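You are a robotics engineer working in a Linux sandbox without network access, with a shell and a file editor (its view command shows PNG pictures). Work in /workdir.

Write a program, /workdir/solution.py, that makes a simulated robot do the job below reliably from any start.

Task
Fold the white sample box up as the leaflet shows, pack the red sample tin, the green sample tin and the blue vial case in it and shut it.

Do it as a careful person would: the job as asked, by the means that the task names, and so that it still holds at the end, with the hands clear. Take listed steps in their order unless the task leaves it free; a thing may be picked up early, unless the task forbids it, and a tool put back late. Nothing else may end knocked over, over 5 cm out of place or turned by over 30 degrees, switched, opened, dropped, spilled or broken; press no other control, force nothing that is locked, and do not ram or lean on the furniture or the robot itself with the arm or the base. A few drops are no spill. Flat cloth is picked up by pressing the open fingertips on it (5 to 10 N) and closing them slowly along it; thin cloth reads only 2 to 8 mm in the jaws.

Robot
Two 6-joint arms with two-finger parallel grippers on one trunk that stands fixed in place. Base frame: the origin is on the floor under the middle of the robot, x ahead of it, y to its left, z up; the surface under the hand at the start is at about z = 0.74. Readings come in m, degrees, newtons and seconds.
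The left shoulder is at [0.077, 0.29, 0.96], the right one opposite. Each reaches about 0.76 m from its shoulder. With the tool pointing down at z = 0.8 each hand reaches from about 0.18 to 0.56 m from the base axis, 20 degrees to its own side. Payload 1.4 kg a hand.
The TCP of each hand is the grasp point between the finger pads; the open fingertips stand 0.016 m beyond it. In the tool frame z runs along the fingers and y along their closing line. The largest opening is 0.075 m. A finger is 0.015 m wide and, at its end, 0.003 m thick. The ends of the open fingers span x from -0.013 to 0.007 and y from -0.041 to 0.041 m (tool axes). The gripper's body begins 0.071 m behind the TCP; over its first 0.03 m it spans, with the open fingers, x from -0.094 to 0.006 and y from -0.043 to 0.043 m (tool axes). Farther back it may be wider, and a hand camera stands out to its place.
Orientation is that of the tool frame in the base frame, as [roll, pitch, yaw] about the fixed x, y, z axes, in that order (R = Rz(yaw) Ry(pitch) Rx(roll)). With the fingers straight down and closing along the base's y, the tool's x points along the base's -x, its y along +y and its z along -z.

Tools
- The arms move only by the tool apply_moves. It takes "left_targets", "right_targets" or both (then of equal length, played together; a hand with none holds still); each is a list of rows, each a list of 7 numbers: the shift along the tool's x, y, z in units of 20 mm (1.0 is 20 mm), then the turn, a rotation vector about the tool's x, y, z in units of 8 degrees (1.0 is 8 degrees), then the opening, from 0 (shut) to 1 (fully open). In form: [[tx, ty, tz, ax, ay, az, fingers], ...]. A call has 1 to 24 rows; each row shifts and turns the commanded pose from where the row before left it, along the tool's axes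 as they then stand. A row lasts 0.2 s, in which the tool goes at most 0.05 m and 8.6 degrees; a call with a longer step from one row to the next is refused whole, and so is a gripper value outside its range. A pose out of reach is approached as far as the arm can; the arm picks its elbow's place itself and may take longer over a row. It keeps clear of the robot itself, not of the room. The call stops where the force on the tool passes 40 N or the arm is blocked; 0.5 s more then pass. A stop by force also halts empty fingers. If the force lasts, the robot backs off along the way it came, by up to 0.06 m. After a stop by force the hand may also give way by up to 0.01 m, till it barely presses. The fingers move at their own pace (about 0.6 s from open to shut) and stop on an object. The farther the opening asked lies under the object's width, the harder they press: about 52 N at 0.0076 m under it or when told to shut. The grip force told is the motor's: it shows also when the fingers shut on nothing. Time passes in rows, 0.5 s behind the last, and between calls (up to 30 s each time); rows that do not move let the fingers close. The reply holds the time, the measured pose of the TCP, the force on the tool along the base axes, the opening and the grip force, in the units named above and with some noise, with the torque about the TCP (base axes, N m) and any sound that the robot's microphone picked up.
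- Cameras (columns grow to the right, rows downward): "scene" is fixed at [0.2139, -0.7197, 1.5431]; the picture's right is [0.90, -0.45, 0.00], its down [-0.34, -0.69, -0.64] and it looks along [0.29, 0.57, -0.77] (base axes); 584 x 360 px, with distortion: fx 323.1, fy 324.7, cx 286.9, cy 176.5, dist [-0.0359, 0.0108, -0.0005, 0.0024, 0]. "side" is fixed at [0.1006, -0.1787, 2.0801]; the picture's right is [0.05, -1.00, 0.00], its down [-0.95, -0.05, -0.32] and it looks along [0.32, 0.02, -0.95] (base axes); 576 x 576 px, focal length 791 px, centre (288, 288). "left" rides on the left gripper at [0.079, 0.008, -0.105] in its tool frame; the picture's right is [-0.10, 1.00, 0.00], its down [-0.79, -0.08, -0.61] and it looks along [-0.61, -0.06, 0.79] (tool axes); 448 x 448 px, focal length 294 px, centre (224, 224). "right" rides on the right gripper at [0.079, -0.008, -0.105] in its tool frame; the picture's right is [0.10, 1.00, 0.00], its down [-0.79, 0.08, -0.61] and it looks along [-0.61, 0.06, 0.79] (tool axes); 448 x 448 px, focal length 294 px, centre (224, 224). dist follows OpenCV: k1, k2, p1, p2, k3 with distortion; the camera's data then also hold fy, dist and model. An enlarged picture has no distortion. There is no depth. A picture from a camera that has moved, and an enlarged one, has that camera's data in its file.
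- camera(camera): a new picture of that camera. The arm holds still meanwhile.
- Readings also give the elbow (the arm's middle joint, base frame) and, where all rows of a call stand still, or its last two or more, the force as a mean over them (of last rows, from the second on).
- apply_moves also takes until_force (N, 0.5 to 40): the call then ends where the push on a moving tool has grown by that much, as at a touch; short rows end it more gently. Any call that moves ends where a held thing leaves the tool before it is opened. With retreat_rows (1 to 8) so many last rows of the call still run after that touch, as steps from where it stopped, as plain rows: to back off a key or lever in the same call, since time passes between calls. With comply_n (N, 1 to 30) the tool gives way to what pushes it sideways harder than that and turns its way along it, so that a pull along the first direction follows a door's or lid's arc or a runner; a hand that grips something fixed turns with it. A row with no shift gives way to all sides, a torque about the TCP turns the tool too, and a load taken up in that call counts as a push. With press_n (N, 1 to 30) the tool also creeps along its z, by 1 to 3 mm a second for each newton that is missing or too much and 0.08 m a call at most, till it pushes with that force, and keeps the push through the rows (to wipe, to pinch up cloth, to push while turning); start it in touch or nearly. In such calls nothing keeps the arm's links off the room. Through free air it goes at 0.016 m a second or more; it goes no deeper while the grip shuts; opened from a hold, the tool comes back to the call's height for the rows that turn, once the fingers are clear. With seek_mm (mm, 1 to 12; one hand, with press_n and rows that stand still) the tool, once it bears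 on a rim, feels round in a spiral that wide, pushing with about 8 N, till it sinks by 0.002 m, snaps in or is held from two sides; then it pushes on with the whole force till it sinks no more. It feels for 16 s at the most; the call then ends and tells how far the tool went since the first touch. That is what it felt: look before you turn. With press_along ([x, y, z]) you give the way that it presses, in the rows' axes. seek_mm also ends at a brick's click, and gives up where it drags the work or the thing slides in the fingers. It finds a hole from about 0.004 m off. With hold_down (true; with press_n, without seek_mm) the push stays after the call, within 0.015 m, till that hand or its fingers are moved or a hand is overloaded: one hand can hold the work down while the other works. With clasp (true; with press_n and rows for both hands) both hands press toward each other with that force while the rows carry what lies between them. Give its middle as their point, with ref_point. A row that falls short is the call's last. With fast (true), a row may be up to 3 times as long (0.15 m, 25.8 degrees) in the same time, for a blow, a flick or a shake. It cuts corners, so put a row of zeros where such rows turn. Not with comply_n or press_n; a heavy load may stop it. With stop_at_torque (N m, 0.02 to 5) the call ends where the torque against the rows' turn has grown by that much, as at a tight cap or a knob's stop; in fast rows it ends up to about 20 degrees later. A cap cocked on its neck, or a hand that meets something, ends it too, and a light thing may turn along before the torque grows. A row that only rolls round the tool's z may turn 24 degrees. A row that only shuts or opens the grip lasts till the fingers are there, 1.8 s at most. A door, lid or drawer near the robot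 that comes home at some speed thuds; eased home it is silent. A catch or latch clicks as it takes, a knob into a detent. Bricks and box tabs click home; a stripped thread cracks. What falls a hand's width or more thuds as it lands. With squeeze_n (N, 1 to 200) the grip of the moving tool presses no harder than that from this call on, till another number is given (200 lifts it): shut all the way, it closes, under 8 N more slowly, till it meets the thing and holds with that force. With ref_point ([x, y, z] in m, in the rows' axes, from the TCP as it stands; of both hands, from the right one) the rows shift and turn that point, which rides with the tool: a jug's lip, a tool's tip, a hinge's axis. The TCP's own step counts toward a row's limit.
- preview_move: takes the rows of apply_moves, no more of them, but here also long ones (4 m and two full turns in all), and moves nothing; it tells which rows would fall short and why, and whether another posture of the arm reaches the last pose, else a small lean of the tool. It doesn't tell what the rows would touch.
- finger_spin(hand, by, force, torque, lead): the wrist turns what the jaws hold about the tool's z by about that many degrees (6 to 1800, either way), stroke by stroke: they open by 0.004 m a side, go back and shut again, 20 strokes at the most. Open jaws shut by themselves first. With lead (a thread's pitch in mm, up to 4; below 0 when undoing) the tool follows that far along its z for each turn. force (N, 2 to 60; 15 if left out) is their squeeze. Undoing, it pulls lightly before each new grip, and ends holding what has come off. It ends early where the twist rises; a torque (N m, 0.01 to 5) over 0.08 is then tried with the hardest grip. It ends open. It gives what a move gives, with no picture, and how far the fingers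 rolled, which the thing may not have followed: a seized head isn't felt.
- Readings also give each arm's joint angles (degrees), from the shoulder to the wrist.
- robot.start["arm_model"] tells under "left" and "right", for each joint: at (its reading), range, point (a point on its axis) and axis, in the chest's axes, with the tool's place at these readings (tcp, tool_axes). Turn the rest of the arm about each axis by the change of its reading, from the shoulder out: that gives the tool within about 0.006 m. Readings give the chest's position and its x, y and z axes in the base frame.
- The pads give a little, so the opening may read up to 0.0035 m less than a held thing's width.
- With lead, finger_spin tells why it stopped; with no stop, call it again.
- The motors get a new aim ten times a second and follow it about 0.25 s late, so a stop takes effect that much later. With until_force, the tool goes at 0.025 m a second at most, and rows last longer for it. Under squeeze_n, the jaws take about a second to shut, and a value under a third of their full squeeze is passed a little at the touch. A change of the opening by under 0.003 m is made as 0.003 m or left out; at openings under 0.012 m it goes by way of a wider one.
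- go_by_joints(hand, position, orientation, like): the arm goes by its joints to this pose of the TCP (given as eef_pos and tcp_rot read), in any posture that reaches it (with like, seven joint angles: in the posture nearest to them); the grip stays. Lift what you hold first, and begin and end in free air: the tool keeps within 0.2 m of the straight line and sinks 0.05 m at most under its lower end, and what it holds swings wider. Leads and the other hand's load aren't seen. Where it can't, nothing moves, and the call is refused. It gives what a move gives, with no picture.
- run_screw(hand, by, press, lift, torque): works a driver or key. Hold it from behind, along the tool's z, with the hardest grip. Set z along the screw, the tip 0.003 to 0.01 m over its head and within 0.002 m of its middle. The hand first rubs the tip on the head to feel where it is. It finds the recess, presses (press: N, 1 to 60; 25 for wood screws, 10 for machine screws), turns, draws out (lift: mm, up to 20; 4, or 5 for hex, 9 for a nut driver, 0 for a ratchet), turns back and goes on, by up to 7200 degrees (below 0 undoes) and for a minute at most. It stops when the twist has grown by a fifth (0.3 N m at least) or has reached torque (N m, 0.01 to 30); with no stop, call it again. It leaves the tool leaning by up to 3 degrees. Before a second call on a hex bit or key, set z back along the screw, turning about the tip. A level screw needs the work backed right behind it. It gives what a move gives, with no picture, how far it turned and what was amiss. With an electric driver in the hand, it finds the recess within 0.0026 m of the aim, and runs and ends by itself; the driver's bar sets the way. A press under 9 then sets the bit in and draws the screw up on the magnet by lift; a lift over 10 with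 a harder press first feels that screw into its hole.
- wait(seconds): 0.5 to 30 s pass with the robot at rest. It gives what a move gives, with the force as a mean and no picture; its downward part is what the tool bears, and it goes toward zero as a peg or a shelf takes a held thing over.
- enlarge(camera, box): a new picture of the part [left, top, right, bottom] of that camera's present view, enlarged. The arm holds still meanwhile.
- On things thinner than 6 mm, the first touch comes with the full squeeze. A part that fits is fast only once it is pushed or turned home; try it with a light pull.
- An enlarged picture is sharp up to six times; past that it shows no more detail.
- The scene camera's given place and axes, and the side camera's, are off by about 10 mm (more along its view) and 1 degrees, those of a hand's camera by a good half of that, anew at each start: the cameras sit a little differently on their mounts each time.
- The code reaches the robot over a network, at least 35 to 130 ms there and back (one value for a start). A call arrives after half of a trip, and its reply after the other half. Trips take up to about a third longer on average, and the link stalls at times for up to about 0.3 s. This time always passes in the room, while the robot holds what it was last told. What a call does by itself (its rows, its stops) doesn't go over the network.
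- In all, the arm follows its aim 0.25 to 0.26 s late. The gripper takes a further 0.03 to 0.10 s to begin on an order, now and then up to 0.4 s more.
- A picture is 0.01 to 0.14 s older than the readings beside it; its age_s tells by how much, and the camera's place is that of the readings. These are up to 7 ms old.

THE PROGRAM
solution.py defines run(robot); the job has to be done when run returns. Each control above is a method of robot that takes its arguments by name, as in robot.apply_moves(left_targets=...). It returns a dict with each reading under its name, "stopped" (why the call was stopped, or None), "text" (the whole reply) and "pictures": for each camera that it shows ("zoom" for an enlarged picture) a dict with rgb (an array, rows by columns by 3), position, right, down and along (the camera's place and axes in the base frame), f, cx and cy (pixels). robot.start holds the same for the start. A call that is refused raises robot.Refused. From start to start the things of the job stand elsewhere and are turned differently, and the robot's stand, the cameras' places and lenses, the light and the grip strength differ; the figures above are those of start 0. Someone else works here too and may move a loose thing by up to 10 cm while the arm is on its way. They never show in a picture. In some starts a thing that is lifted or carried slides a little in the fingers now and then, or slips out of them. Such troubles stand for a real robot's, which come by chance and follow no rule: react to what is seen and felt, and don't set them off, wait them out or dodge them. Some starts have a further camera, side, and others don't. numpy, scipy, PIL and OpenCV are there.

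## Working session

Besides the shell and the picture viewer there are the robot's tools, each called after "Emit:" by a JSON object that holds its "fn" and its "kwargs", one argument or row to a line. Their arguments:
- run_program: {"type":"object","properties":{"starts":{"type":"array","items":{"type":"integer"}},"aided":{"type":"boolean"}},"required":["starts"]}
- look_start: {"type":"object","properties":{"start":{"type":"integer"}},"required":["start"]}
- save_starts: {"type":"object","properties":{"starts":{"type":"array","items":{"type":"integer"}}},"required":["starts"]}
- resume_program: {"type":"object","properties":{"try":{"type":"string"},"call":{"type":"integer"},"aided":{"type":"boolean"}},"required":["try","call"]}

Start 0 reads:
time_s: 0.0
left_eef_pos: [0.3036, 0.1378, 0.9741]
left_tcp_rot: [-179.5, -0.3, 179.7]
left_wrist_force: [0.3, 1.2, 0.1]
left_torque: [-0.03, -0.01, 0.01]
left_width: 0.075
left_grip_force: 0.1
left_joint angles: [29.2, 12.7, 0.0, 91.8, 75.5, 89.4, 28.9]
left_elbow: [0.1278, 0.2619, 1.2182]
right_eef_pos: [0.3121, -0.1111, 0.9514]
right_tcp_rot: [179.3, -0.2, -179.3]
right_wrist_force: [0.7, 0.6, 0.4]
right_torque: [0.0, 0.02, 0.04]
right_width: 0.075
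right_grip_force: 0.0
right_joint angles: [32.3, 17.6, 0.0, 90.8, 71.5, 89.3, 31.6]
right_elbow: [0.144, -0.247, 1.212]
chest position: [-0.0, 0.0, 0.9601]
chest axes: [[1.0, -0.0004, 0.0], [0.0004, 1.0, 0.0], [0.0, 0.0, 1.0]]
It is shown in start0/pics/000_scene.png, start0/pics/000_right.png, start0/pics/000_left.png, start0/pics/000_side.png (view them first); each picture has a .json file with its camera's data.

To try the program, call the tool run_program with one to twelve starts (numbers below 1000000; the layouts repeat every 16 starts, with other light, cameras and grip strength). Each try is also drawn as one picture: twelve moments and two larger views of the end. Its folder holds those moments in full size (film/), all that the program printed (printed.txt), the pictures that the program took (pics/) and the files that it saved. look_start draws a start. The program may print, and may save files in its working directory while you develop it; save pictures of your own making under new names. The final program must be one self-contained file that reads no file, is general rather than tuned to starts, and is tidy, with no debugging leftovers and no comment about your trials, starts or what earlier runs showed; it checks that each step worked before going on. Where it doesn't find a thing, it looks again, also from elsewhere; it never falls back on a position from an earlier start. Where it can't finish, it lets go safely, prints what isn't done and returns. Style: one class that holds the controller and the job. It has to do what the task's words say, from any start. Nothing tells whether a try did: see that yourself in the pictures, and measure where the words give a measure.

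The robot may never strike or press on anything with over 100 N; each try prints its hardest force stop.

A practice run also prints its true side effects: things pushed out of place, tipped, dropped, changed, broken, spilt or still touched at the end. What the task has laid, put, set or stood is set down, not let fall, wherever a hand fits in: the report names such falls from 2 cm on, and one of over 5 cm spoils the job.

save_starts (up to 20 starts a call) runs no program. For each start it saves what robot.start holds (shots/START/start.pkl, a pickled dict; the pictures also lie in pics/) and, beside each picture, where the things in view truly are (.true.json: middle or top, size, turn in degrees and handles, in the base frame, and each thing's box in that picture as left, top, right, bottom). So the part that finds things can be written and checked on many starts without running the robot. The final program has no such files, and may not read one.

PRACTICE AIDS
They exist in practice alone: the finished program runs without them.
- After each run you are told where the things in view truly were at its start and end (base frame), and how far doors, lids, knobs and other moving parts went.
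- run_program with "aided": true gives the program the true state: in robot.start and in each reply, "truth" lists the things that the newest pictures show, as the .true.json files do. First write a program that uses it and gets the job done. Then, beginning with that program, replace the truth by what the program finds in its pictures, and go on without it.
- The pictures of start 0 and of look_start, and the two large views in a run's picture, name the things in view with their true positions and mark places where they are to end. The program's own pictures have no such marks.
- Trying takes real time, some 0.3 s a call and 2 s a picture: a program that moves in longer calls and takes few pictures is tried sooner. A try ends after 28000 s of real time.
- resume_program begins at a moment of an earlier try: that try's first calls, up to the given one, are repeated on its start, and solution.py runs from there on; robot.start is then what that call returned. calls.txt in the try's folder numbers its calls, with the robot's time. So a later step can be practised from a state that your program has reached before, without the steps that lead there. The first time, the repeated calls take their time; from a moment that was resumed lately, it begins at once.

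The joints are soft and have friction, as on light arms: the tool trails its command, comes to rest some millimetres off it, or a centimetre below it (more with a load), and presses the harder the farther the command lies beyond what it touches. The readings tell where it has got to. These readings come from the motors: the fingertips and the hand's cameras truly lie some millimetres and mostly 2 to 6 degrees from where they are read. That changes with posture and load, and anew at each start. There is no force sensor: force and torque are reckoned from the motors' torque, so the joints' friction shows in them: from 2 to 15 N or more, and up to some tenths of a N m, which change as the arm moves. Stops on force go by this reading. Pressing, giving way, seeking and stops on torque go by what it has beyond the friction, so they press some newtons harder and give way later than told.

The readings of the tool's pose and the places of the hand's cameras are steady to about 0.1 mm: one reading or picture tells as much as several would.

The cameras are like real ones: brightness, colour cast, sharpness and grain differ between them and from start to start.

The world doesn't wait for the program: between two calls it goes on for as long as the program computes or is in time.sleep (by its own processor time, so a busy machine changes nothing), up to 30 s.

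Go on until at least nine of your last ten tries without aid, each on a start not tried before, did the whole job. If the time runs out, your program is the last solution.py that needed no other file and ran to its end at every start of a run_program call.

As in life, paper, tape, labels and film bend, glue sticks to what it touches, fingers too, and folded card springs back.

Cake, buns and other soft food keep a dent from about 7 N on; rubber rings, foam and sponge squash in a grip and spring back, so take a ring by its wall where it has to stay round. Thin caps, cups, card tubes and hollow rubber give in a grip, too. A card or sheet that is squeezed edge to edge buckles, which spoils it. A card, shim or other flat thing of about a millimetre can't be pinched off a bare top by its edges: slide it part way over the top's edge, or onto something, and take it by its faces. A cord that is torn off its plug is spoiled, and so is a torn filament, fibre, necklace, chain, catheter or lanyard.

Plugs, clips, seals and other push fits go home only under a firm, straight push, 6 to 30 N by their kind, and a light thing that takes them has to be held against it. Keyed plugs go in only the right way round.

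```bash
cd /workdir; ls -laR . | head -60; for f in start0/pics/*.json; do echo $f; cat $f; echo; done; nproc; free -g; python3 -V
```

```text
.:
total 16
drwxr-xr-x  4 agent agent 4096 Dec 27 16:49 .
drwxr-xr-x 22 root  root  4096 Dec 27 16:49 ..
drwxr-xr-x  2 agent agent 4096 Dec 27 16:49 pics
drwxr-xr-x  3 agent agent 4096 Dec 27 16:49 start0

./pics:
total 8
drwxr-xr-x 2 agent agent 4096 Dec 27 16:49 .
drwxr-xr-x 4 agent agent 4096 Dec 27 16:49 ..

./start0:
total 12
drwxr-xr-x 3 agent agent 4096 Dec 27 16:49 .
drwxr-xr-x 4 agent agent 4096 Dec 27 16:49 ..
drwxr-xr-x 2 agent agent 4096 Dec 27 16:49 pics

./start0/pics:
total 1328
drwxr-xr-x 2 agent agent   4096 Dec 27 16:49 .
drwxr-xr-x 3 agent agent   4096 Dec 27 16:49 ..
-rw-r--r-- 1 agent agent    198 Jan  1  1970 000_left.json
-rw-r--r-- 1 agent agent 283296 Jan  1  1970 000_left.png
-rw-r--r-- 1 agent agent    199 Jan  1  1970 000_right.json
-rw-r--r-- 1 agent agent 303846 Jan  1  1970 000_right.png
-rw-r--r-- 1 agent agent    278 Jan  1  1970 000_scene.json
-rw-r--r-- 1 agent agent 335308 Jan  1  1970 000_scene.png
-rw-r--r-- 1 agent agent    198 Jan  1  1970 000_side.json
-rw-r--r-- 1 agent agent 404703 Jan  1  1970 000_side.png
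start0/pics/000_left.json
{"position": [0.2261, 0.1464, 1.0792], "right": [0.1036, 0.9946, -0.0088], "down": [0.7902, -0.0769, 0.6081], "along": [0.6042, -0.07, -0.7938], "f": 294.1, "cx": 224.0, "cy": 224.0, "age_s": 0.026}
start0/pics/000_right.json
{"position": [0.2332, -0.1211, 1.0562], "right": [-0.1091, 0.9939, 0.0111], "down": [0.7888, 0.0798, 0.6094], "along": [0.6048, 0.0753, -0.7928], "f": 294.1, "cx": 224.0, "cy": 224.0, "age_s": 0.039}
start0/pics/000_scene.json
{"position": [0.2139, -0.7197, 1.5431], "right": [0.8951, -0.4459, 0.0], "down": [-0.3423, -0.6871, -0.6409], "along": [0.2858, 0.5737, -0.7676], "f": 323.1, "cx": 286.9, "cy": 176.5, "fy": 324.7, "dist": [-0.0359, 0.0108, -0.0005, 0.0024, 0], "model": "radial", "age_s": 0.093}
start0/pics/000_side.json
{"position": [0.1006, -0.1787, 2.0801], "right": [0.0521, -0.9986, 0.0], "down": [-0.9458, -0.0493, -0.3211], "along": [0.3206, 0.0167, -0.9471], "f": 791.3, "cx": 288.0, "cy": 288.0, "age_s": 0.07}
2
               total        used        free      shared  buff/cache   available
Mem:               3           0           3           0           0           3
Swap:              0           0           0
Python 3.13.15
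```

View /workdir/start0/pics/000_scene.png

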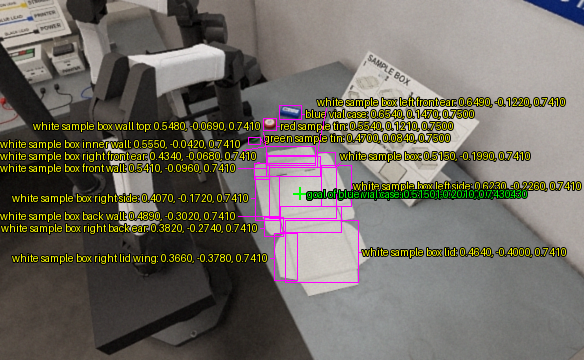

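View /workdir/start0/pics/000_side.png

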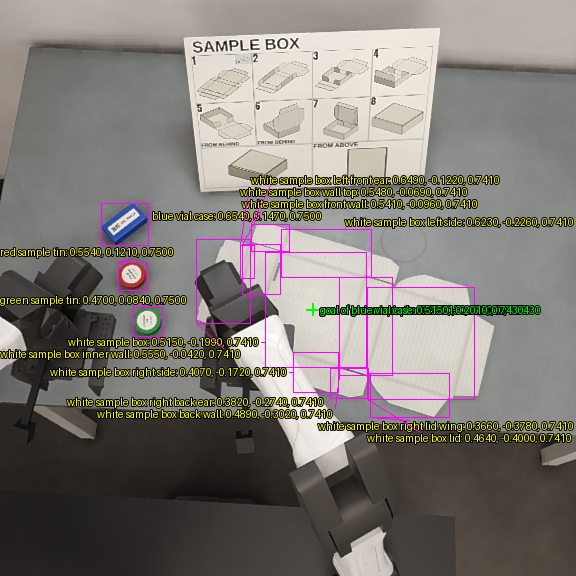

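View /workdir/start0/pics/000_left.png

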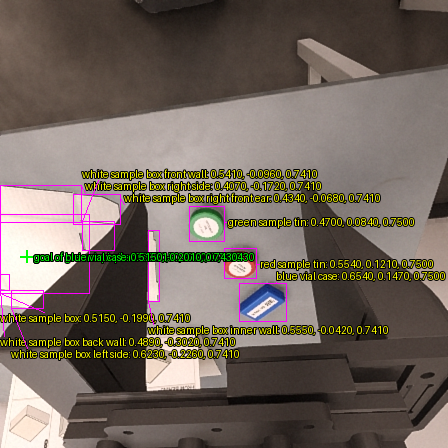

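View /workdir/start0/pics/000_right.png

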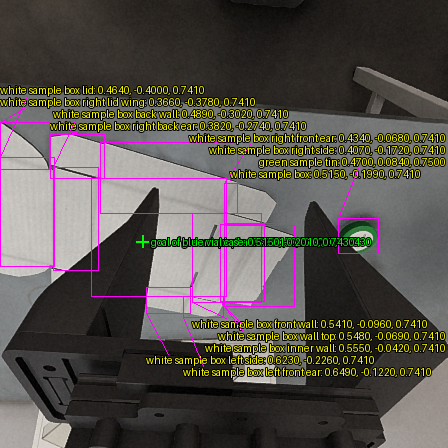

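Emit:
{"fn": "save_starts", "kwargs": {
  "starts": [0,1,2,3,4,5,6,7,8,9,10,11,12,13,14,15]
}}

```text
shots/0: start.pkl, pics/000_scene.true.json, pics/000_right.true.json, pics/000_left.true.json, pics/000_side.true.json
shots/1: start.pkl, pics/000_scene.true.json, pics/000_right.true.json, pics/000_left.true.json, pics/000_side.true.json
shots/2: start.pkl, pics/000_scene.true.json, pics/000_right.true.json, pics/000_left.true.json, pics/000_side.true.json
shots/3: start.pkl, pics/000_scene.true.json, pics/000_right.true.json, pics/000_left.true.json, pics/000_side.true.json
shots/4: start.pkl, pics/000_scene.true.json, pics/000_right.true.json, pics/000_left.true.json, pics/000_side.true.json
shots/5: start.pkl, pics/000_scene.true.json, pics/000_right.true.json, pics/000_left.true.json, pics/000_side.true.json
shots/6: start.pkl, pics/000_scene.true.json, pics/000_right.true.json, pics/000_left.true.json, pics/000_side.true.json
shots/7: start.pkl, pics/000_scene.true.json, pics/000_right.true.json, pics/000_left.true.json, pics/000_side.true.json
shots/8: start.pkl, pics/000_scene.true.json, pics/000_right.true.json, pics/000_left.true.json, pics/000_side.true.json
shots/9: start.pkl, pics/000_scene.true.json, pics/000_right.true.json, pics/000_left.true.json, pics/000_side.true.json
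shots/10: start.pkl, pics/000_scene.true.json, pics/000_right.true.json, pics/000_left.true.json, pics/000_side.true.json
shots/11: start.pkl, pics/000_scene.true.json, pics/000_right.true.json, pics/000_left.true.json, pics/000_side.true.json
shots/12: start.pkl, pics/000_scene.true.json, pics/000_right.true.json, pics/000_left.true.json, pics/000_side.true.json
shots/13: start.pkl, pics/000_scene.true.json, pics/000_right.true.json, pics/000_left.true.json, pics/000_side.true.json
shots/14: start.pkl, pics/000_scene.true.json, pics/000_right.true.json, pics/000_left.true.json, pics/000_side.true.json
shots/15: start.pkl, pics/000_scene.true.json, pics/000_right.true.json, pics/000_left.true.json, pics/000_side.true.json
```

```bash
cd /workdir; ls -la shots/0 shots/0/pics; cat shots/0/pics/000_side.true.json; echo; cat shots/0/pics/000_scene.true.json | head -c 1500; python3 -c "
import pickle
s=pickle.load(open('shots/0/start.pkl','rb'))
for k,v in s.items():
    if k=='pictures':
        for c,p in v.items(): print(c,{a:(b if a!='rgb' else b.shape) for a,b in p.items()})
    else: print(k,':',v)
"
```

```text
shots/0:
total 2784
drwxr-xr-x  3 agent agent    4096 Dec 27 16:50 .
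drwxr-xr-x 18 agent agent    4096 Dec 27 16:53 ..
drwxr-xr-x  2 agent agent    4096 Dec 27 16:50 pics
-rw-r--r--  1 agent agent 2835371 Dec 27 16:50 start.pkl

shots/0/pics:
total 1296
drwxr-xr-x 2 agent agent   4096 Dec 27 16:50 .
drwxr-xr-x 3 agent agent   4096 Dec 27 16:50 ..
-rw-r--r-- 1 agent agent    198 Jan  1  1970 000_left.json
-rw-r--r-- 1 agent agent 274823 Jan  1  1970 000_left.png
-rw-r--r-- 1 agent agent   3292 Jan  1  1970 000_left.true.json
-rw-r--r-- 1 agent agent    199 Jan  1  1970 000_right.json
-rw-r--r-- 1 agent agent 296585 Jan  1  1970 000_right.png
-rw-r--r-- 1 agent agent   3383 Jan  1  1970 000_right.true.json
-rw-r--r-- 1 agent agent    278 Jan  1  1970 000_scene.json
-rw-r--r-- 1 agent agent 322118 Jan  1  1970 000_scene.png
-rw-r--r-- 1 agent agent   3451 Jan  1  1970 000_scene.true.json
-rw-r--r-- 1 agent agent    198 Jan  1  1970 000_side.json
-rw-r--r-- 1 agent agent 384073 Jan  1  1970 000_side.png
-rw-r--r-- 1 agent agent   3422 Jan  1  1970 000_side.true.json
{"time_s": 0.0, "things": [{"name": "white sample box", "centre": [0.515, -0.199, 0.741], "size": [0.173, 0.163, 0.003], "yaw": 166.0, "tilt": 0, "foot_top_z": [0.74, 0.743], "box": [265, 252, 366, 367]}, {"name": "red sample tin", "centre": [0.554, 0.121, 0.75], "size": [0.049, 0.049, 0.021], "yaw": 42.0, "tilt": 0, "foot_top_z": [0.74, 0.761], "box": [118, 262, 147, 290]}, {"name": "white sample box inside", "top": [0.515, -0.201, 0.743], "size": [0.146, 0.126], "yaw": 166.0}, {"name": "green sample tin", "centre": [0.47, 0.084, 0.75], "size": [0.049, 0.049, 0.021], "yaw": 9.0, "tilt": 0, "foot_top_z": [0.74, 0.761], "box": [133, 307, 162, 336]}, {"name": "blue vial case", "centre": [0.654, 0.147, 0.75], "size": [0.075, 0.042, 0.021], "yaw": -45.0, "tilt": 0, "foot_top_z": [0.74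, 0.761], "box": [101, 203, 148, 245]}, {"name": "white sample box right side", "centre": [0.407, -0.172, 0.741], "moves": "turns", "axis": [0.24, 0.97, 0.0], "pivot": [0.431, -0.178, 0.741], "now": 0.0, "shut_open": [90.0, 0.0], "box": [293, 352, 338, 392]}, {"name": "white sample box right front ear", "centre": [0.434, -0.068, 0.741], "handles": [[0.443, -0.047, 0.741]], "moves": "turns", "axis": [0.97, -0.24, 0.0], "pivot": [0.426, -0.096, 0.741], "now": -0.0, "shut_open": [90.0, 0.0]}, {"name": "white sample box right back ear", "centre": [0.382, -0.274, 0.741], "handles": [[0.38, -0.296, 0.741]], "moves": "turns", "axis": [-0.97, 0.24, 0.0], "pivot": [0.387, -0.248, 0.741], "now": 0.0, "shut_open": [90.0, 0.0], "box": [330, 368, 368, 398]}, {"name": "white sample box front wall", "centre": [0.541, -0.096, 0.741], "moves": "turns", "axis": [0.97, -0.24, 0.0], "pivot": [0.535, -0.12, 0.741], "now": -0.0, "shut_open": [90.0, 0.0], "box": [242, 244, 280, 294]}, {"name": "white sample box wall top", "centre": [0.548, -0.069, 0.741], "moves": "turns", "axis": [0.97, -0.24, 0.0], "pivot": [0.547, -0.072, 0.741], "now": -0.0, "shut_open": [90.0, 0.0], "box": [240, 245, 254, 278]}, {"name": "white sample box inner wall", "centre": [0.555, -0.042, 0.741], "handles": [[0.558, -0.027, 0.741]], "moves": "turns", "axis": [0.97, -0.24, 0.0], "pivot": [0.549, -0.066, 0.741], "now": 0.0, "shut_open": [90.0, 0.0], "box": [196, 239, 250, 323]}, {"name": "white sample box back wall", "centre": [0.489, -0.302, 0.741], "moves": "turns", "axis": [-0.97, 0.24, 0.0], "pivot": [0.495, -0.278, 0.741], "now": -0.0, "shut_open": [90.0, 0.0], "box": [339, 277, 392, 375]}, {"name": "white sample box right lid wing", "centre": [0.366, -0.378, 0.741], "handles": [[0.349, -0.386, 0.741]], "moves": "turns",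 "axis": [0.24, 0.97, 0.0], "pivot": [0.385, -0.38, 0.741], "now": 0.0, "shut_open": [90.0, 0.0], "box": [370, 373, 449, 417]}, {"name": "white sample box lid", "centre": [0.464, -0.4, 0.741], "moves": "turns", "axis": [-0.97, 0.24, 0.0], "pivot": [0.483, -0.326, 0.741], "now": 0.0, "shut_open": [90.0, 0.0], "box": [367, 287, 474, 399]}, {"name": "white sample box left side", "centre": [0.623, -0.226, 0.741], "moves": "turns", "axis": [-0.24, -0.97, 0.0], "pivot": [0.599, -0.22, 0.741], "now": 0.0, "shut_open": [90.0, 0.0], "box": [281, 229, 371, 277]}, {"name": "white sample box left front ear", "centre": [0.649, -0.122, 0.741], "handles": [[0.645, -0.098, 0.741]], "moves": "turns", "axis": [0.97, -0.24, 0.0], "pivot": [0.642, -0.151, 0.741], "now": -0.0, "shut_open": [90.0, 0.0], "box": [251, 224, 289, 251]}]}
{"time_s": 0.0, "things": [{"name": "white sample box", "centre": [0.515, -0.199, 0.741], "size": [0.173, 0.163, 0.003], "yaw": 166.0, "tilt": 0, "foot_top_z": [0.74, 0.743], "box": [269, 167, 336, 218]}, {"name": "red sample tin", "centre": [0.554, 0.121, 0.75], "size": [0.049, 0.049, 0.021], "yaw": 42.0, "tilt": 0, "foot_top_z": [0.74, 0.761], "box": [263, 118, 276, 130]}, {"name": "white sample box inside", "top": [0.515, -0.201, 0.743], "size": [0.146, 0.126], "yaw": 166.0}, {"name": "green sample tin", "centre": [0.47, 0.084, 0.75], "size": [0.049, 0.049, 0.021], "yaw": 9.0, "tilt": 0, "foot_top_z": [0.74, 0.761], "box": [248, 137, 260, 144]}, {"name": "blue vial case", "centre": [0.654, 0.147, 0.75], "size": [0.075, 0.042, 0.021], "yaw": -45.0, "tilt": 0, "foot_top_z": [0.74, 0.761], "box": [279, 105, 301, 119]}, {"name": "white sample box right side", "centre": [0.407, -0.172, 0.741], "moves": "turns", "axis": [0.24, 0.97, 0.0], "pivot": [0.431, -0.178, 0.741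], "now": 0.0, "shut_open": [90.0, 0.0], "box": [255, 176, 279, 220]}, {"name": "white sample box right front ear", "centre": [0.434, -0.068, 0.741], "handles": [[0.443, -0.047, 0.741]], "moves": "turns", "axis": [0.97, -0.24, 0.0], "pivot": [0.426, -0.096, 0.741], "now": -0.0, "shut_open": [90.0, 0.0], "box": [254, 163, 269, 179]}, {"name": "white sample box right back ear", "centre": [0.382, -0.274, 0.741], "handles": [[0.38, -0.296, 0.741]], "moves": "turns", "axis": [-0.97, 0.24, 0.0], "pivot": [0.387, -0.248, stopped : None
text : time_s: 0.0
left_eef_pos: [0.3036, 0.1378, 0.9741]
left_tcp_rot: [-179.5, -0.3, 179.7]
left_wrist_force: [0.3, 1.2, 0.1]
left_torque: [-0.03, -0.01, 0.01]
left_width: 0.075
left_grip_force: 0.1
left_joint angles: [29.2, 12.7, 0.0, 91.8, 75.5, 89.4, 28.9]
left_elbow: [0.1278, 0.2619, 1.2182]
right_eef_pos: [0.3121, -0.1111, 0.9514]
right_tcp_rot: [179.3, -0.2, -179.3]
right_wrist_force: [0.7, 0.6, 0.4]
right_torque: [0.0, 0.02, 0.04]
right_width: 0.075
right_grip_force: 0.0
right_joint angles: [32.3, 17.6, 0.0, 90.8, 71.5, 89.3, 31.6]
right_elbow: [0.144, -0.247, 1.212]
chest position: [-0.0, 0.0, 0.9601]
chest axes: [[1.0, -0.0004, 0.0], [0.0004, 1.0, 0.0], [0.0, 0.0, 1.0]]
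time_s : 0.0
left_eef_pos : [0.3036, 0.1378, 0.9741]
left_tcp_rot : [-179.5, -0.3, 179.7]
left_wrist_force : [0.3, 1.2, 0.1]
left_torque : [-0.03, -0.01, 0.01]
left_width : 0.075
left_grip_force : 0.1
left_joint angles : [29.2, 12.7, 0.0, 91.8, 75.5, 89.4, 28.9]
left_elbow : [0.1278, 0.2619, 1.2182]
right_eef_pos : [0.3121, -0.1111, 0.9514]
right_tcp_rot : [179.3, -0.2, -179.3]
right_wrist_force : [0.7, 0.6, 0.4]
right_torque : [0.0, 0.02, 0.04]
right_width : 0.075
right_grip_force : 0.0
right_joint angles : [32.3, 17.6, 0.0, 90.8, 71.5, 89.3, 31.6]
right_elbow : [0.144, -0.247, 1.212]
chest position : [-0.0, 0.0, 0.9601]
chest axes : [[1.0, -0.0004, 0.0], [0.0004, 1.0, 0.0], [0.0, 0.0, 1.0]]
scene {'position': array([ 0.2139, -0.7197,  1.5431]), 'right': array([ 0.8951, -0.4459,  0.    ]), 'down': array([-0.3423, -0.6871, -0.6409]), 'along': array([ 0.2858,  0.5737, -0.7676]), 'f': 323.1, 'cx': 286.9, 'cy': 176.5, 'fy': 324.7, 'dist': array([-0.0359,  0.0108, -0.0005,  0.0024,  0.    ]), 'model': 'radial', 'age_s': 0.093, 'rgb': (360, 584, 3)}
right {'position': array([ 0.2332, -0.1211,  1.0562]), 'right': array([-0.1091,  0.9939,  0.0111]), 'down': array([0.7888, 0.0798, 0.6094]), 'along': array([ 0.6048,  0.0753, -0.7928]), 'f': 294.1, 'cx': 224.0, 'cy': 224.0, 'age_s': 0.039, 'rgb': (448, 448, 3)}
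left {'position': array([0.2261, 0.1464, 1.0792]), 'right': array([ 0.1036,  0.9946, -0.0088]), 'down': array([ 0.7902, -0.0769,  0.6081]), 'along': array([ 0.6042, -0.07  , -0.7938]), 'f': 294.1, 'cx': 224.0, 'cy': 224.0, 'age_s': 0.026, 'rgb': (448, 448, 3)}
side {'position': array([ 0.1006, -0.1787,  2.0801]), 'right': array([ 0.0521, -0.9986,  0.    ]), 'down': array([-0.9458, -0.0493, -0.3211]), 'along': array([ 0.3206,  0.0167, -0.9471]), 'f': 791.3, 'cx': 288.0, 'cy': 288.0, 'age_s': 0.07, 'rgb': (576, 576, 3)}
arm_model : {'left': {'at': [29.15, 12.74, 0.0, 91.79, 75.54, 89.44, 28.89], 'range': [[-148.0, 173.0], [-88.0, 118.0], [0.0, 0.0], [2.0, 175.0], [-88.0, 88.0], [2.0, 178.0], [-118.0, 118.0]], 'point': [[0.06, 0.3, -0.0409], [0.0775, 0.2902, 0.0], [0.0775, 0.2902, 0.0], [0.1283, 0.2619, 0.2575], [0.3486, 0.139, 0.2541], [0.383, 0.1199, 0.1801], [0.3483, 0.1388, 0.1448]], 'axis': [[0.0, 0.0, -1.0], [0.4871, 0.8733, 0.0], [0.0, 0.0, 0.0], [0.4871, 0.8733, 0.0], [0.4871, 0.8733, 0.0], [0.8733, -0.4871, -0.0012], [0.0058, 0.008, 1.0]], 'slides': [False, False, False, False, False, False, False], 'tcp': [0.3035, 0.138, 0.0141], 'tool_axes': [[-1.0, 0.0046, 0.0058], [0.0045, 1.0, -0.008], [-0.0058, -0.008, -1.0]]}, 'right': {'at': [32.32, 17.57, 0.0, 90.76, 71.53, 89.32, 31.56], 'range': [[-148.0, 173.0], [-88.0, 118.0], [0.0, 0.0], [2.0, 175.0], [-88.0, 88.0], [2.0, 178.0], [-118.0, 118.0]], 'point': [[0.06, -0.3, -0.0409], [0.0769, -0.2893, 0.0], [0.0769, -0.2893, 0.0], [0.1442, -0.2467, 0.2517], [0.3567, -0.1123, 0.2316], [0.3903, -0.0911, 0.1577], [0.3567, -0.1118, 0.1223]], 'axis': [[0.0, 0.0, 1.0], [-0.5347, 0.8451, 0.0], [0.0, 0.0, 0.0], [-0.5347, 0.8451, 0.0], [-0.5347, 0.8451, 0.0], [-0.8451, -0.5347, -0.0024], [-0.0044, 0.0113, -0.9999]], 'slides': [False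, False, False, False, False, False, False], 'tcp': [0.3121, -0.1109, -0.0085], 'tool_axes': [[-0.9999, -0.0133, 0.0042], [-0.0132, 0.9998, 0.0114], [-0.0044, 0.0113, -0.9999]]}}
```

```bash
cd /workdir; cat > /tmp/summ.py <<'E'
import json,glob,pickle,numpy as np
for s in range(16):
    d={}
    for f in glob.glob(f'shots/{s}/pics/*.true.json'):
        for t in json.load(open(f))['things']:
            d[t['name']]=t
    st=pickle.load(open(f'shots/{s}/start.pkl','rb'))
    b=d['white sample box']
    print(s,b['centre'],b['size'],b['yaw'],d['white sample box inside']['size'], 'cams',[k for k in ('scene','side') if k in st], 'chest',st['chest position'],st['chest axes'][0])
    for n in d:
        if 'white' not in n: print('     ',n,d[n]['centre'],d[n]['size'],d[n]['yaw'])
    print('    ',st['scene']['position'],st['scene']['rgb'].shape,st['scene']['f'], st['side']['position'] if 'side' in st else None, st['left_eef_pos'],st['right_eef_pos'])
E
python3 /tmp/summ.py
```

```text
0 [0.515, -0.199, 0.741] [0.173, 0.163, 0.003] 166.0 [0.146, 0.126] cams [] chest [-0.0, 0.0, 0.9601] [1.0, -0.0004, 0.0]
      red sample tin [0.554, 0.121, 0.75] [0.049, 0.049, 0.021] 42.0
      green sample tin [0.47, 0.084, 0.75] [0.049, 0.049, 0.021] 9.0
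      blue vial case [0.654, 0.147, 0.75] [0.075, 0.042, 0.021] -45.0Traceback (most recent call last):
  File "/tmp/summ.py", line 12, in <module>
    print('    ',st['scene']['position'],st['scene']['rgb'].shape,st['scene']['f'], st['side']['position'] if 'side' in st else None, st['left_eef_pos'],st['right_eef_pos'])
                 ~~^^^^^^^^^
KeyError: 'scene'
```

```bash
cd /workdir; mkdir -p v; python3 -c "
from PIL import Image
import os
for cam,sz in (('side',(432,432)),('scene',(438,270))):
    M=Image.new('RGB',(sz[0]*4,sz[1]*4))
    for s in range(16):
        f=f'shots/{s}/pics/000_{cam}.png'
        if os.path.exists(f): M.paste(Image.open(f).resize(sz),(s%4*sz[0],s//4*sz[1]))
    M.save(f'v/all_{cam}.png')
"
```

```text
(no output)
```

```bash
cd /workdir; sed -i "s/if k in st\]/if k in st['pictures']]/; s/^    print('    ',st\['scene'\]/    P=st['pictures'];print('    ',st['scene']/" /tmp/summ.py; sed -i "s/st\['scene'\]/P['scene']/g; s/st\['side'\]/P['side']/g; s/if 'side' in st else/if 'side' in P else/" /tmp/summ.py; python3 /tmp/summ.py
```

```text
0 [0.515, -0.199, 0.741] [0.173, 0.163, 0.003] 166.0 [0.146, 0.126] cams ['scene', 'side'] chest [-0.0, 0.0, 0.9601] [1.0, -0.0004, 0.0]
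      red sample tin [0.554, 0.121, 0.75] [0.049, 0.049, 0.021] 42.0
      green sample tin [0.47, 0.084, 0.75] [0.049, 0.049, 0.021] 9.0
      blue vial case [0.654, 0.147, 0.75] [0.075, 0.042, 0.021] -45.0
     [ 0.2139 -0.7197  1.5431] (360, 584, 3) 323.1 [ 0.1006 -0.1787  2.0801] [0.3036, 0.1378, 0.9741] [0.3121, -0.1111, 0.9514]
1 [0.413, -0.06, 0.741] [0.173, 0.163, 0.003] -168.0 [0.146, 0.126] cams ['scene', 'side'] chest [-0.0001, 0.0, 0.9601] [1.0, -0.0004, 0.0]
      red sample tin [0.609, 0.261, 0.75] [0.049, 0.049, 0.021] -163.0
      green sample tin [0.442, 0.226, 0.75] [0.049, 0.049, 0.021] -116.0
      blue vial case [0.313, 0.186, 0.75] [0.075, 0.042, 0.021] -86.0
     [ 0.3495 -1.0282  1.6511] (360, 584, 3) 467.8 [ 0.7105 -0.0399  1.7393] [0.3358, 0.209, 0.9811] [0.3159, -0.1025, 0.9513]
2 [0.46, -0.203, 0.741] [0.173, 0.163, 0.003] -164.0 [0.146, 0.126] cams ['scene', 'side'] chest [0.0, -0.0, 0.9599] [1.0, -0.0004, 0.0]
      red sample tin [0.646, 0.112, 0.75] [0.049, 0.049, 0.021] 94.0
      green sample tin [0.484, 0.089, 0.75] [0.049, 0.049, 0.021] -5.0
      blue vial case [0.637, -0.03, 0.75] [0.075, 0.042, 0.021] 124.0
     [-0.3959  0.6824  2.2092] (360, 584, 3) 467.8 [ 0.5488 -0.1395  1.8776] [0.3528, 0.4821, 0.9558] [0.3314, -0.2124, 0.9505]
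3 [0.458, -0.235, 0.741] [0.173, 0.163, 0.003] 169.0 [0.146, 0.126] cams ['scene', 'side'] chest [-0.0, -0.0001, 0.9599] [1.0, -0.0004, 0.0]
      red sample tin [0.377, 0.067, 0.75] [0.049, 0.049, 0.021] 139.0
      green sample tin [0.39, 0.223, 0.75] [0.049, 0.049, 0.021] 59.0
      blue vial case [0.557, 0.104, 0.75] [0.075, 0.042, 0.021] 110.0
     [-0.0128 -0.8168  1.3494] (360, 584, 3) 377.0 [ 0.6845 -0.3188  1.7414] [0.3093, 0.1197, 0.9775] [0.3573, -0.1646, 0.9513]
4 [0.446, -0.243, 0.741] [0.173, 0.163, 0.003] -157.0 [0.146, 0.126] cams ['scene', 'side'] chest [0.0, 0.0001, 0.9599] [1.0, -0.0004, 0.0]
      red sample tin [0.398, 0.11, 0.75] [0.049, 0.049, 0.021] -48.0
      green sample tin [0.448, 0.02, 0.75] [0.049, 0.049, 0.021] 75.0
      blue vial case [0.649, 0.095, 0.75] [0.075, 0.042, 0.021] 64.0
     [ 0.1509 -1.0997  1.7425] (360, 584, 3) 467.8 [ 0.104  -0.5736  2.0608] [0.3213, 0.0826, 0.9515] [0.2843, -0.1747, 1.0028]
5 [0.492, -0.259, 0.741] [0.173, 0.163, 0.003] -179.0 [0.146, 0.126] cams ['scene', 'side'] chest [0.0002, -0.0001, 0.96] [1.0, -0.0004, 0.0]
      red sample tin [0.477, -0.009, 0.75] [0.049, 0.049, 0.021] 140.0
      green sample tin [0.501, 0.12, 0.75] [0.049, 0.049, 0.021] 150.0
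      blue vial case [0.597, 0.014, 0.75] [0.075, 0.042, 0.021] -170.0
     [-0.1226 -1.4705  1.7398] (360, 584, 3) 467.8 [0.5043 0.13   1.8884] [0.3649, 0.4616, 0.9515] [0.3127, -0.2403, 1.0094]
6 [0.353, -0.139, 0.741] [0.173, 0.163, 0.003] -156.0 [0.146, 0.126] cams ['scene', 'side'] chest [-0.0, -0.0002, 0.9598] [1.0, -0.0004, 0.0]
      red sample tin [0.654, 0.135, 0.75] [0.049, 0.049, 0.021] -54.0
      green sample tin [0.516, 0.075, 0.75] [0.049, 0.049, 0.021] -105.0
      blue vial case [0.432, 0.291, 0.75] [0.075, 0.042, 0.021] -61.0
     [ 0.2029 -0.6525  1.5333] (360, 584, 3) 340.7 [ 0.6562 -0.1873  1.74  ] [0.3037, 0.1401, 0.9825] [0.3024, -0.1399, 0.9891]
7 [0.459, -0.033, 0.741] [0.173, 0.163, 0.003] -174.0 [0.146, 0.126] cams ['scene', 'side'] chest [0.0, -0.0, 0.9598] [1.0, -0.0004, 0.0]
      red sample tin [0.415, 0.246, 0.75] [0.049, 0.049, 0.021] 111.0
      green sample tin [0.63, 0.142, 0.75] [0.049, 0.049, 0.021] 32.0
      blue vial case [0.657, 0.014, 0.75] [0.075, 0.042, 0.021] -66.0
     [ 0.8672 -0.9508  1.6792] (360, 584, 3) 467.8 [0.1413 0.0045 1.7344] [0.3317, 0.2157, 0.9496] [0.2755, -0.4414, 0.9836]
8 [0.507, -0.041, 0.741] [0.173, 0.163, 0.003] -151.0 [0.146, 0.126] cams ['scene', 'side'] chest [0.0, 0.0001, 0.9599] [1.0, -0.0004, 0.0]
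      red sample tin [0.384, 0.182, 0.75] [0.049, 0.049, 0.021] 111.0
      green sample tin [0.413, 0.282, 0.75] [0.049, 0.049, 0.021] 154.0
      blue vial case [0.551, 0.266, 0.75] [0.075, 0.042, 0.021] -39.0
     [ 0.3304 -0.6953  1.396 ] (360, 584, 3) 376.4 [ 0.1814 -0.2777  2.0406] [0.3697, 0.2317, 0.9496] [0.2686, -0.0391, 0.9511]
9 [0.389, -0.34, 0.741] [0.173, 0.163, 0.003] 174.0 [0.146, 0.126] cams ['scene', 'side'] chest [-0.0001, 0.0, 0.96] [1.0, -0.0004, 0.0]
      red sample tin [0.404, 0.111, 0.75] [0.049, 0.049, 0.021] -51.0
      green sample tin [0.264, 0.038, 0.75] [0.049, 0.049, 0.021] 5.0
      blue vial case [0.509, 0.11, 0.75] [0.075, 0.042, 0.021] -125.0
      box leaflet [0.719, -0.207, 0.873] [0.42, 0.193, 0.265] -81.0
     [-0.2405  0.4019  1.5563] (360, 584, 3) 467.8 [ 0.0289 -0.5264  2.1788] [0.2906, 0.4153, 0.9725] [0.331, -0.2137, 0.9962]
10 [0.48, -0.111, 0.741] [0.173, 0.163, 0.003] 177.0 [0.146, 0.126] cams ['scene', 'side'] chest [-0.0001, 0.0001, 0.9602] [1.0, -0.0004, 0.0]
      red sample tin [0.591, 0.116, 0.75] [0.049, 0.049, 0.021] 165.0
      green sample tin [0.348, 0.104, 0.75] [0.049, 0.049, 0.021] -113.0
      blue vial case [0.47, 0.178, 0.75] [0.075, 0.042, 0.021] -85.0
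     [ 0.2192 -0.7001  1.428 ] (360, 584, 3) 350.8 [0.4268 0.1877 1.6701] [0.2586, 0.0918, 1.0156] [0.304, -0.1351, 0.9811]
11 [0.468, -0.182, 0.741] [0.173, 0.163, 0.003] -175.0 [0.146, 0.126] cams ['scene', 'side'] chest [0.0002, 0.0, 0.96] [1.0, -0.0004, 0.0]
      red sample tin [0.405, 0.253, 0.75] [0.049, 0.049, 0.021] 163.0
      green sample tin [0.517, 0.145, 0.75] [0.049, 0.049, 0.021] 66.0
      blue vial case [0.623, 0.126, 0.75] [0.075, 0.042, 0.021] 121.0
     [ 0.2983 -0.7218  1.5665] (360, 584, 3) 339.6 [ 0.3057 -0.0371  1.8045] [0.3572, 0.2155, 0.9511] [0.2568, -0.0849, 0.996]
12 [0.407, -0.133, 0.741] [0.173, 0.163, 0.003] 153.0 [0.146, 0.126] cams ['scene', 'side'] chest [0.0001, 0.0001, 0.9599] [1.0, -0.0004, 0.0]
      red sample tin [0.34, 0.133, 0.75] [0.049, 0.049, 0.021] -117.0
      green sample tin [0.512, 0.163, 0.75] [0.049, 0.049, 0.021] -84.0
      blue vial case [0.514, 0.268, 0.75] [0.075, 0.042, 0.021] -65.0
     [ 0.1191 -0.7511  1.44  ] (360, 584, 3) 331.8 [ 0.4527 -0.1279  1.8017] [0.3494, 0.1848, 0.9504] [0.2687, -0.0492, 0.9503]
13 [0.433, -0.218, 0.741] [0.173, 0.163, 0.003] 150.0 [0.146, 0.126] cams ['scene', 'side'] chest [0.0001, -0.0001, 0.9599] [1.0, -0.0004, 0.0]
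      red sample tin [0.355, 0.218, 0.75] [0.049, 0.049, 0.021] 8.0
      green sample tin [0.409, 0.101, 0.75] [0.049, 0.049, 0.021] -138.0
      blue vial case [0.497, 0.069, 0.75] [0.075, 0.042, 0.021] -94.0
     [0.0748 0.8365 1.9284] (360, 584, 3) 467.8 [ 0.7398 -0.1032  1.8735] [0.3476, 0.4965, 0.9514] [0.337, -0.2038, 0.9501]
14 [0.449, -0.041, 0.741] [0.173, 0.163, 0.003] 159.0 [0.146, 0.126] cams ['scene', 'side'] chest [-0.0001, 0.0002, 0.9601] [1.0, -0.0004, 0.0]
      red sample tin [0.385, 0.234, 0.75] [0.049, 0.049, 0.021] 1.0
      green sample tin [0.458, 0.22, 0.75] [0.049, 0.049, 0.021] 84.0
      blue vial case [0.55, 0.235, 0.75] [0.075, 0.042, 0.021] -29.0
     [ 0.3838 -0.5403  1.5896] (360, 584, 3) 329.3 [0.5012 0.0186 1.7435] [0.3061, 0.2482, 1.0231] [0.2677, -0.0446, 0.95]
15 [0.353, -0.045, 0.741] [0.173, 0.163, 0.003] -172.0 [0.146, 0.126] cams ['scene', 'side'] chest [0.0001, -0.0001, 0.9601] [1.0, -0.0004, 0.0]
      red sample tin [0.588, 0.24, 0.75] [0.049, 0.049, 0.021] 145.0
      green sample tin [0.267, 0.242, 0.75] [0.049, 0.049, 0.021] -108.0
      blue vial case [0.358, 0.295, 0.75] [0.075, 0.042, 0.021] -3.0
     [ 0.1819 -1.0078  1.5527] (360, 584, 3) 467.8 [ 0.687  -0.0131  1.7073] [0.2856, 0.274, 0.9502] [0.2686, -0.0072, 0.9516]
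```

View /workdir/v/all_side.png

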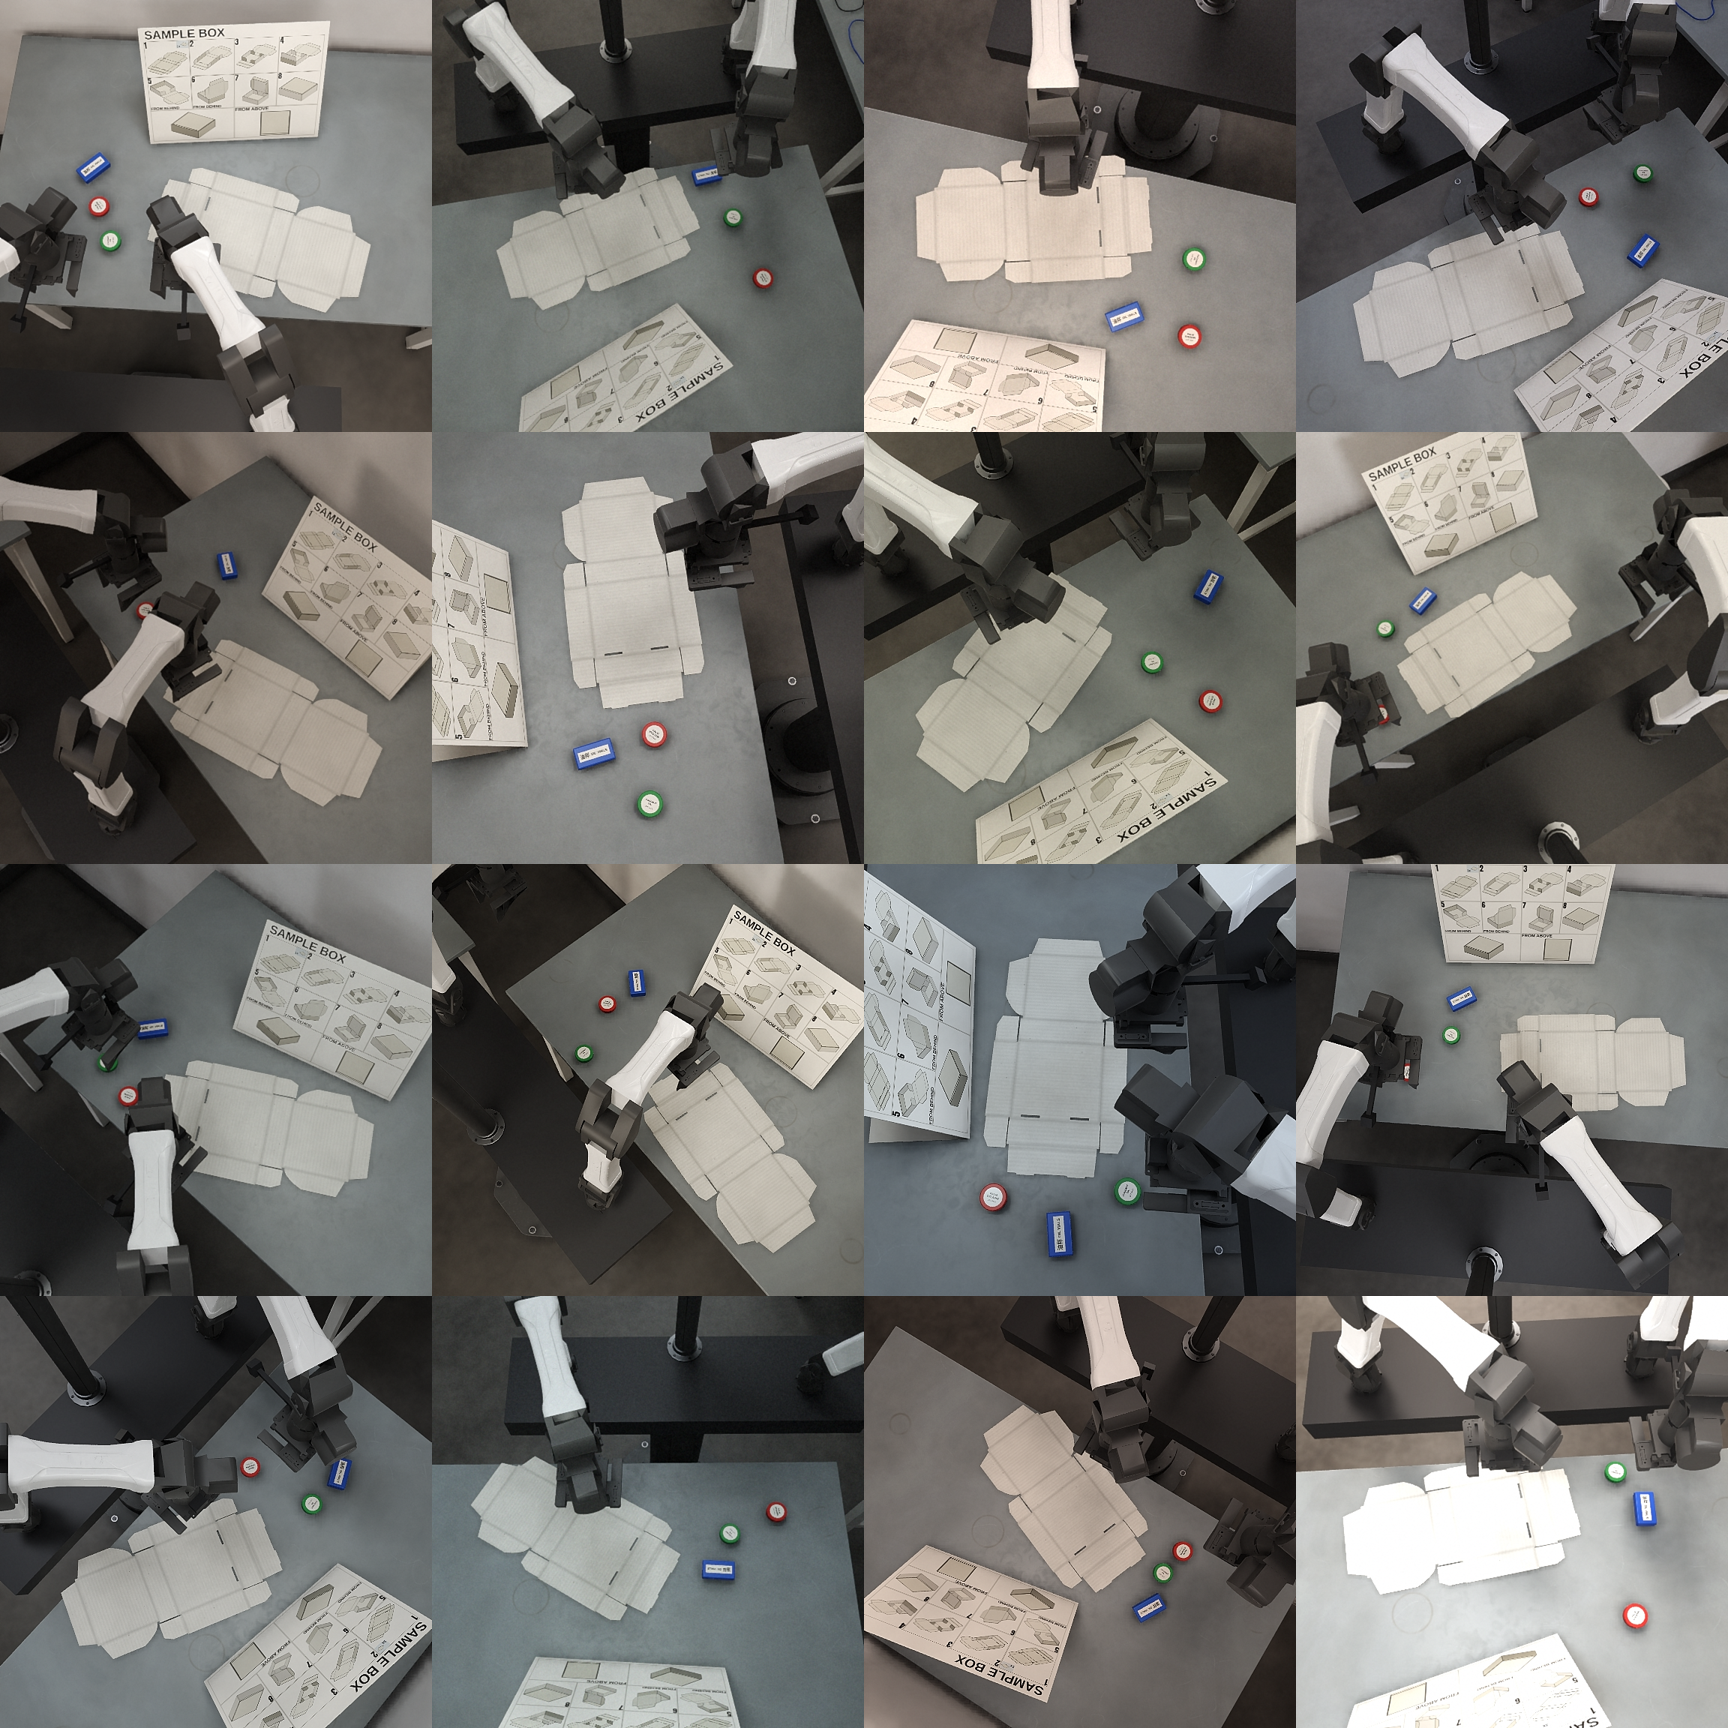

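View /workdir/v/all_scene.png

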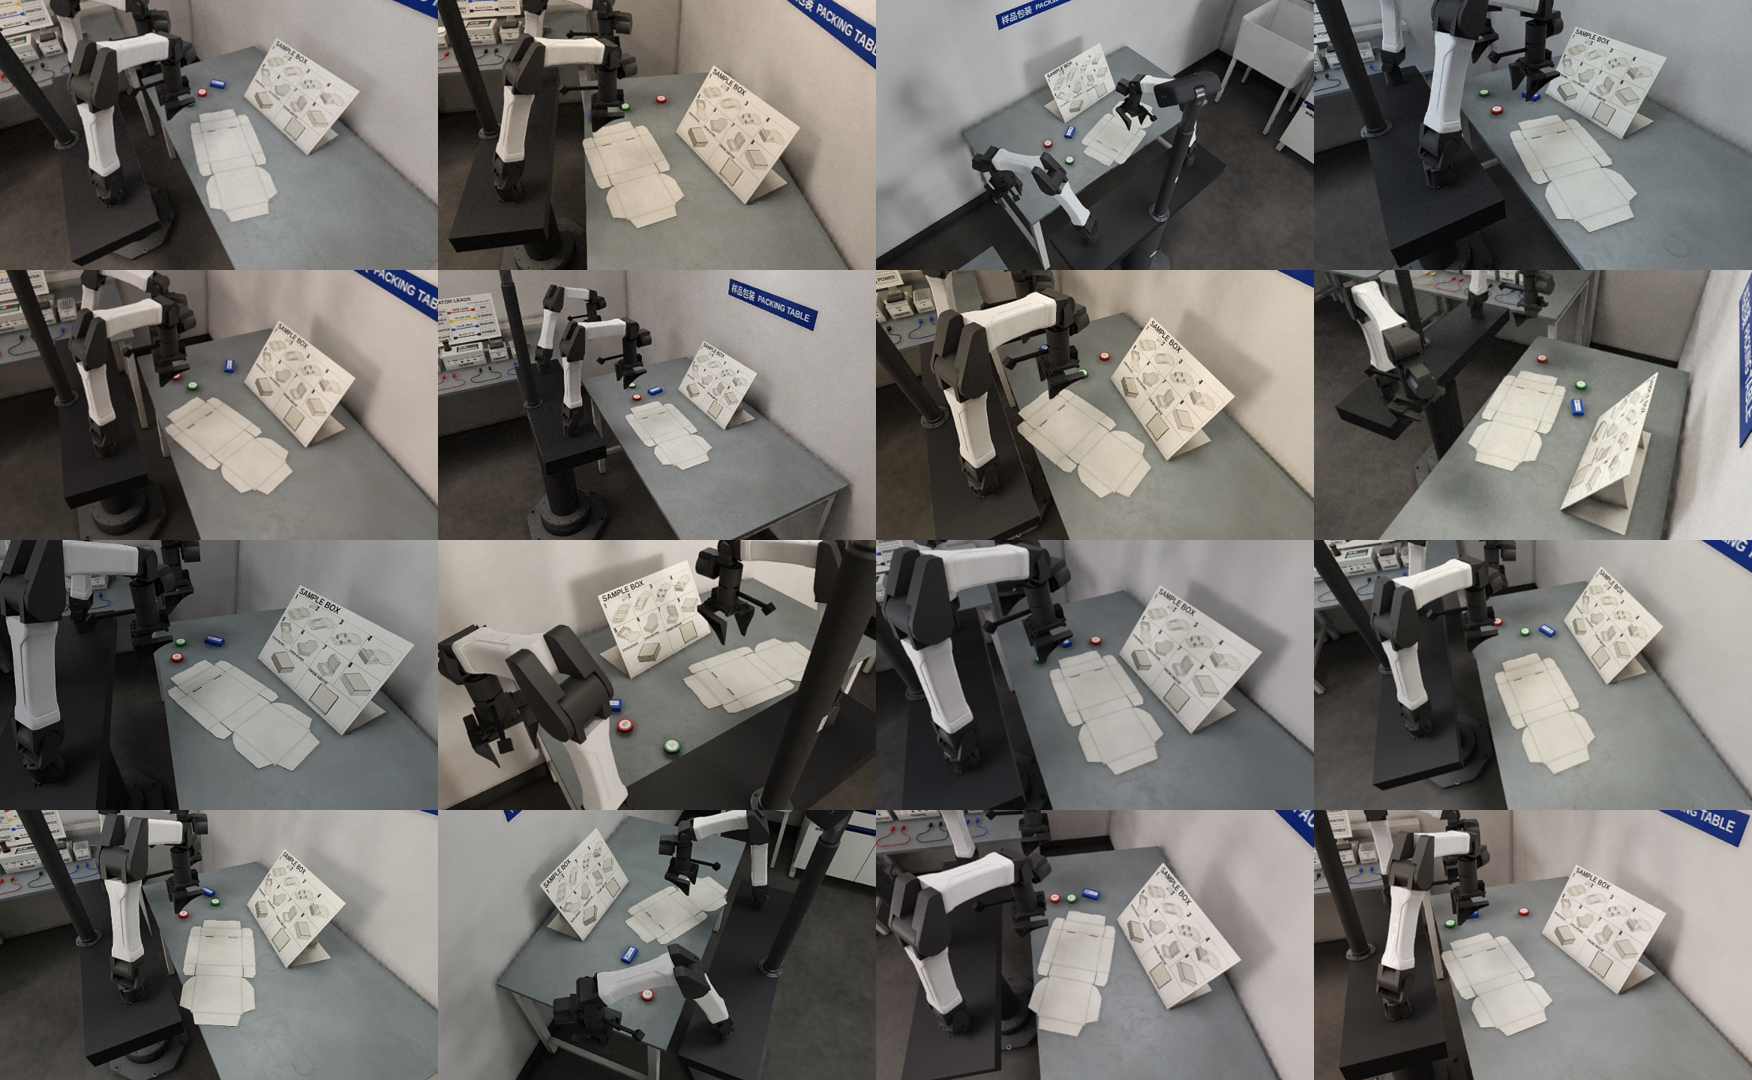

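```bash
cd /workdir; cat > solution.py <<'E'
import numpy as np
def run(robot):
    print([m for m in dir(robot) if not m.startswith('_')])
    r=robot.enlarge(camera='side',box=[180,25,445,200]); print(r['text']); print({k:(v if k!='rgb' else v.shape) for k,v in r['pictures']['zoom'].items()})
    for b in ([188,48,256,105],[248,45,316,105],[310,45,378,105],[368,42,438,100],[190,95,260,150],[250,95,318,150],[308,92,376,148],[365,92,435,148],[195,138,315,195],[310,138,430,195]):
        robot.enlarge(camera='side',box=b)
    r=robot.apply_moves(right_targets=[[0,-2,0,0,0,0,1]]*10+[[0,0,0,0,0,0,1]])
    print(r['text']); print(r['pictures'].keys())
    print(r.get('truth'))
    r=robot.enlarge(camera='side',box=[185,200,385,400])
    r=robot.enlarge(camera='side',box=[320,240,520,440])
    r=robot.enlarge(camera='side',box=[185,215,285,315])
    r=robot.enlarge(camera='side',box=[185,290,285,390])
    r=robot.camera(camera='side')
    print(r['text'])
E
```

```text
(no output)
```

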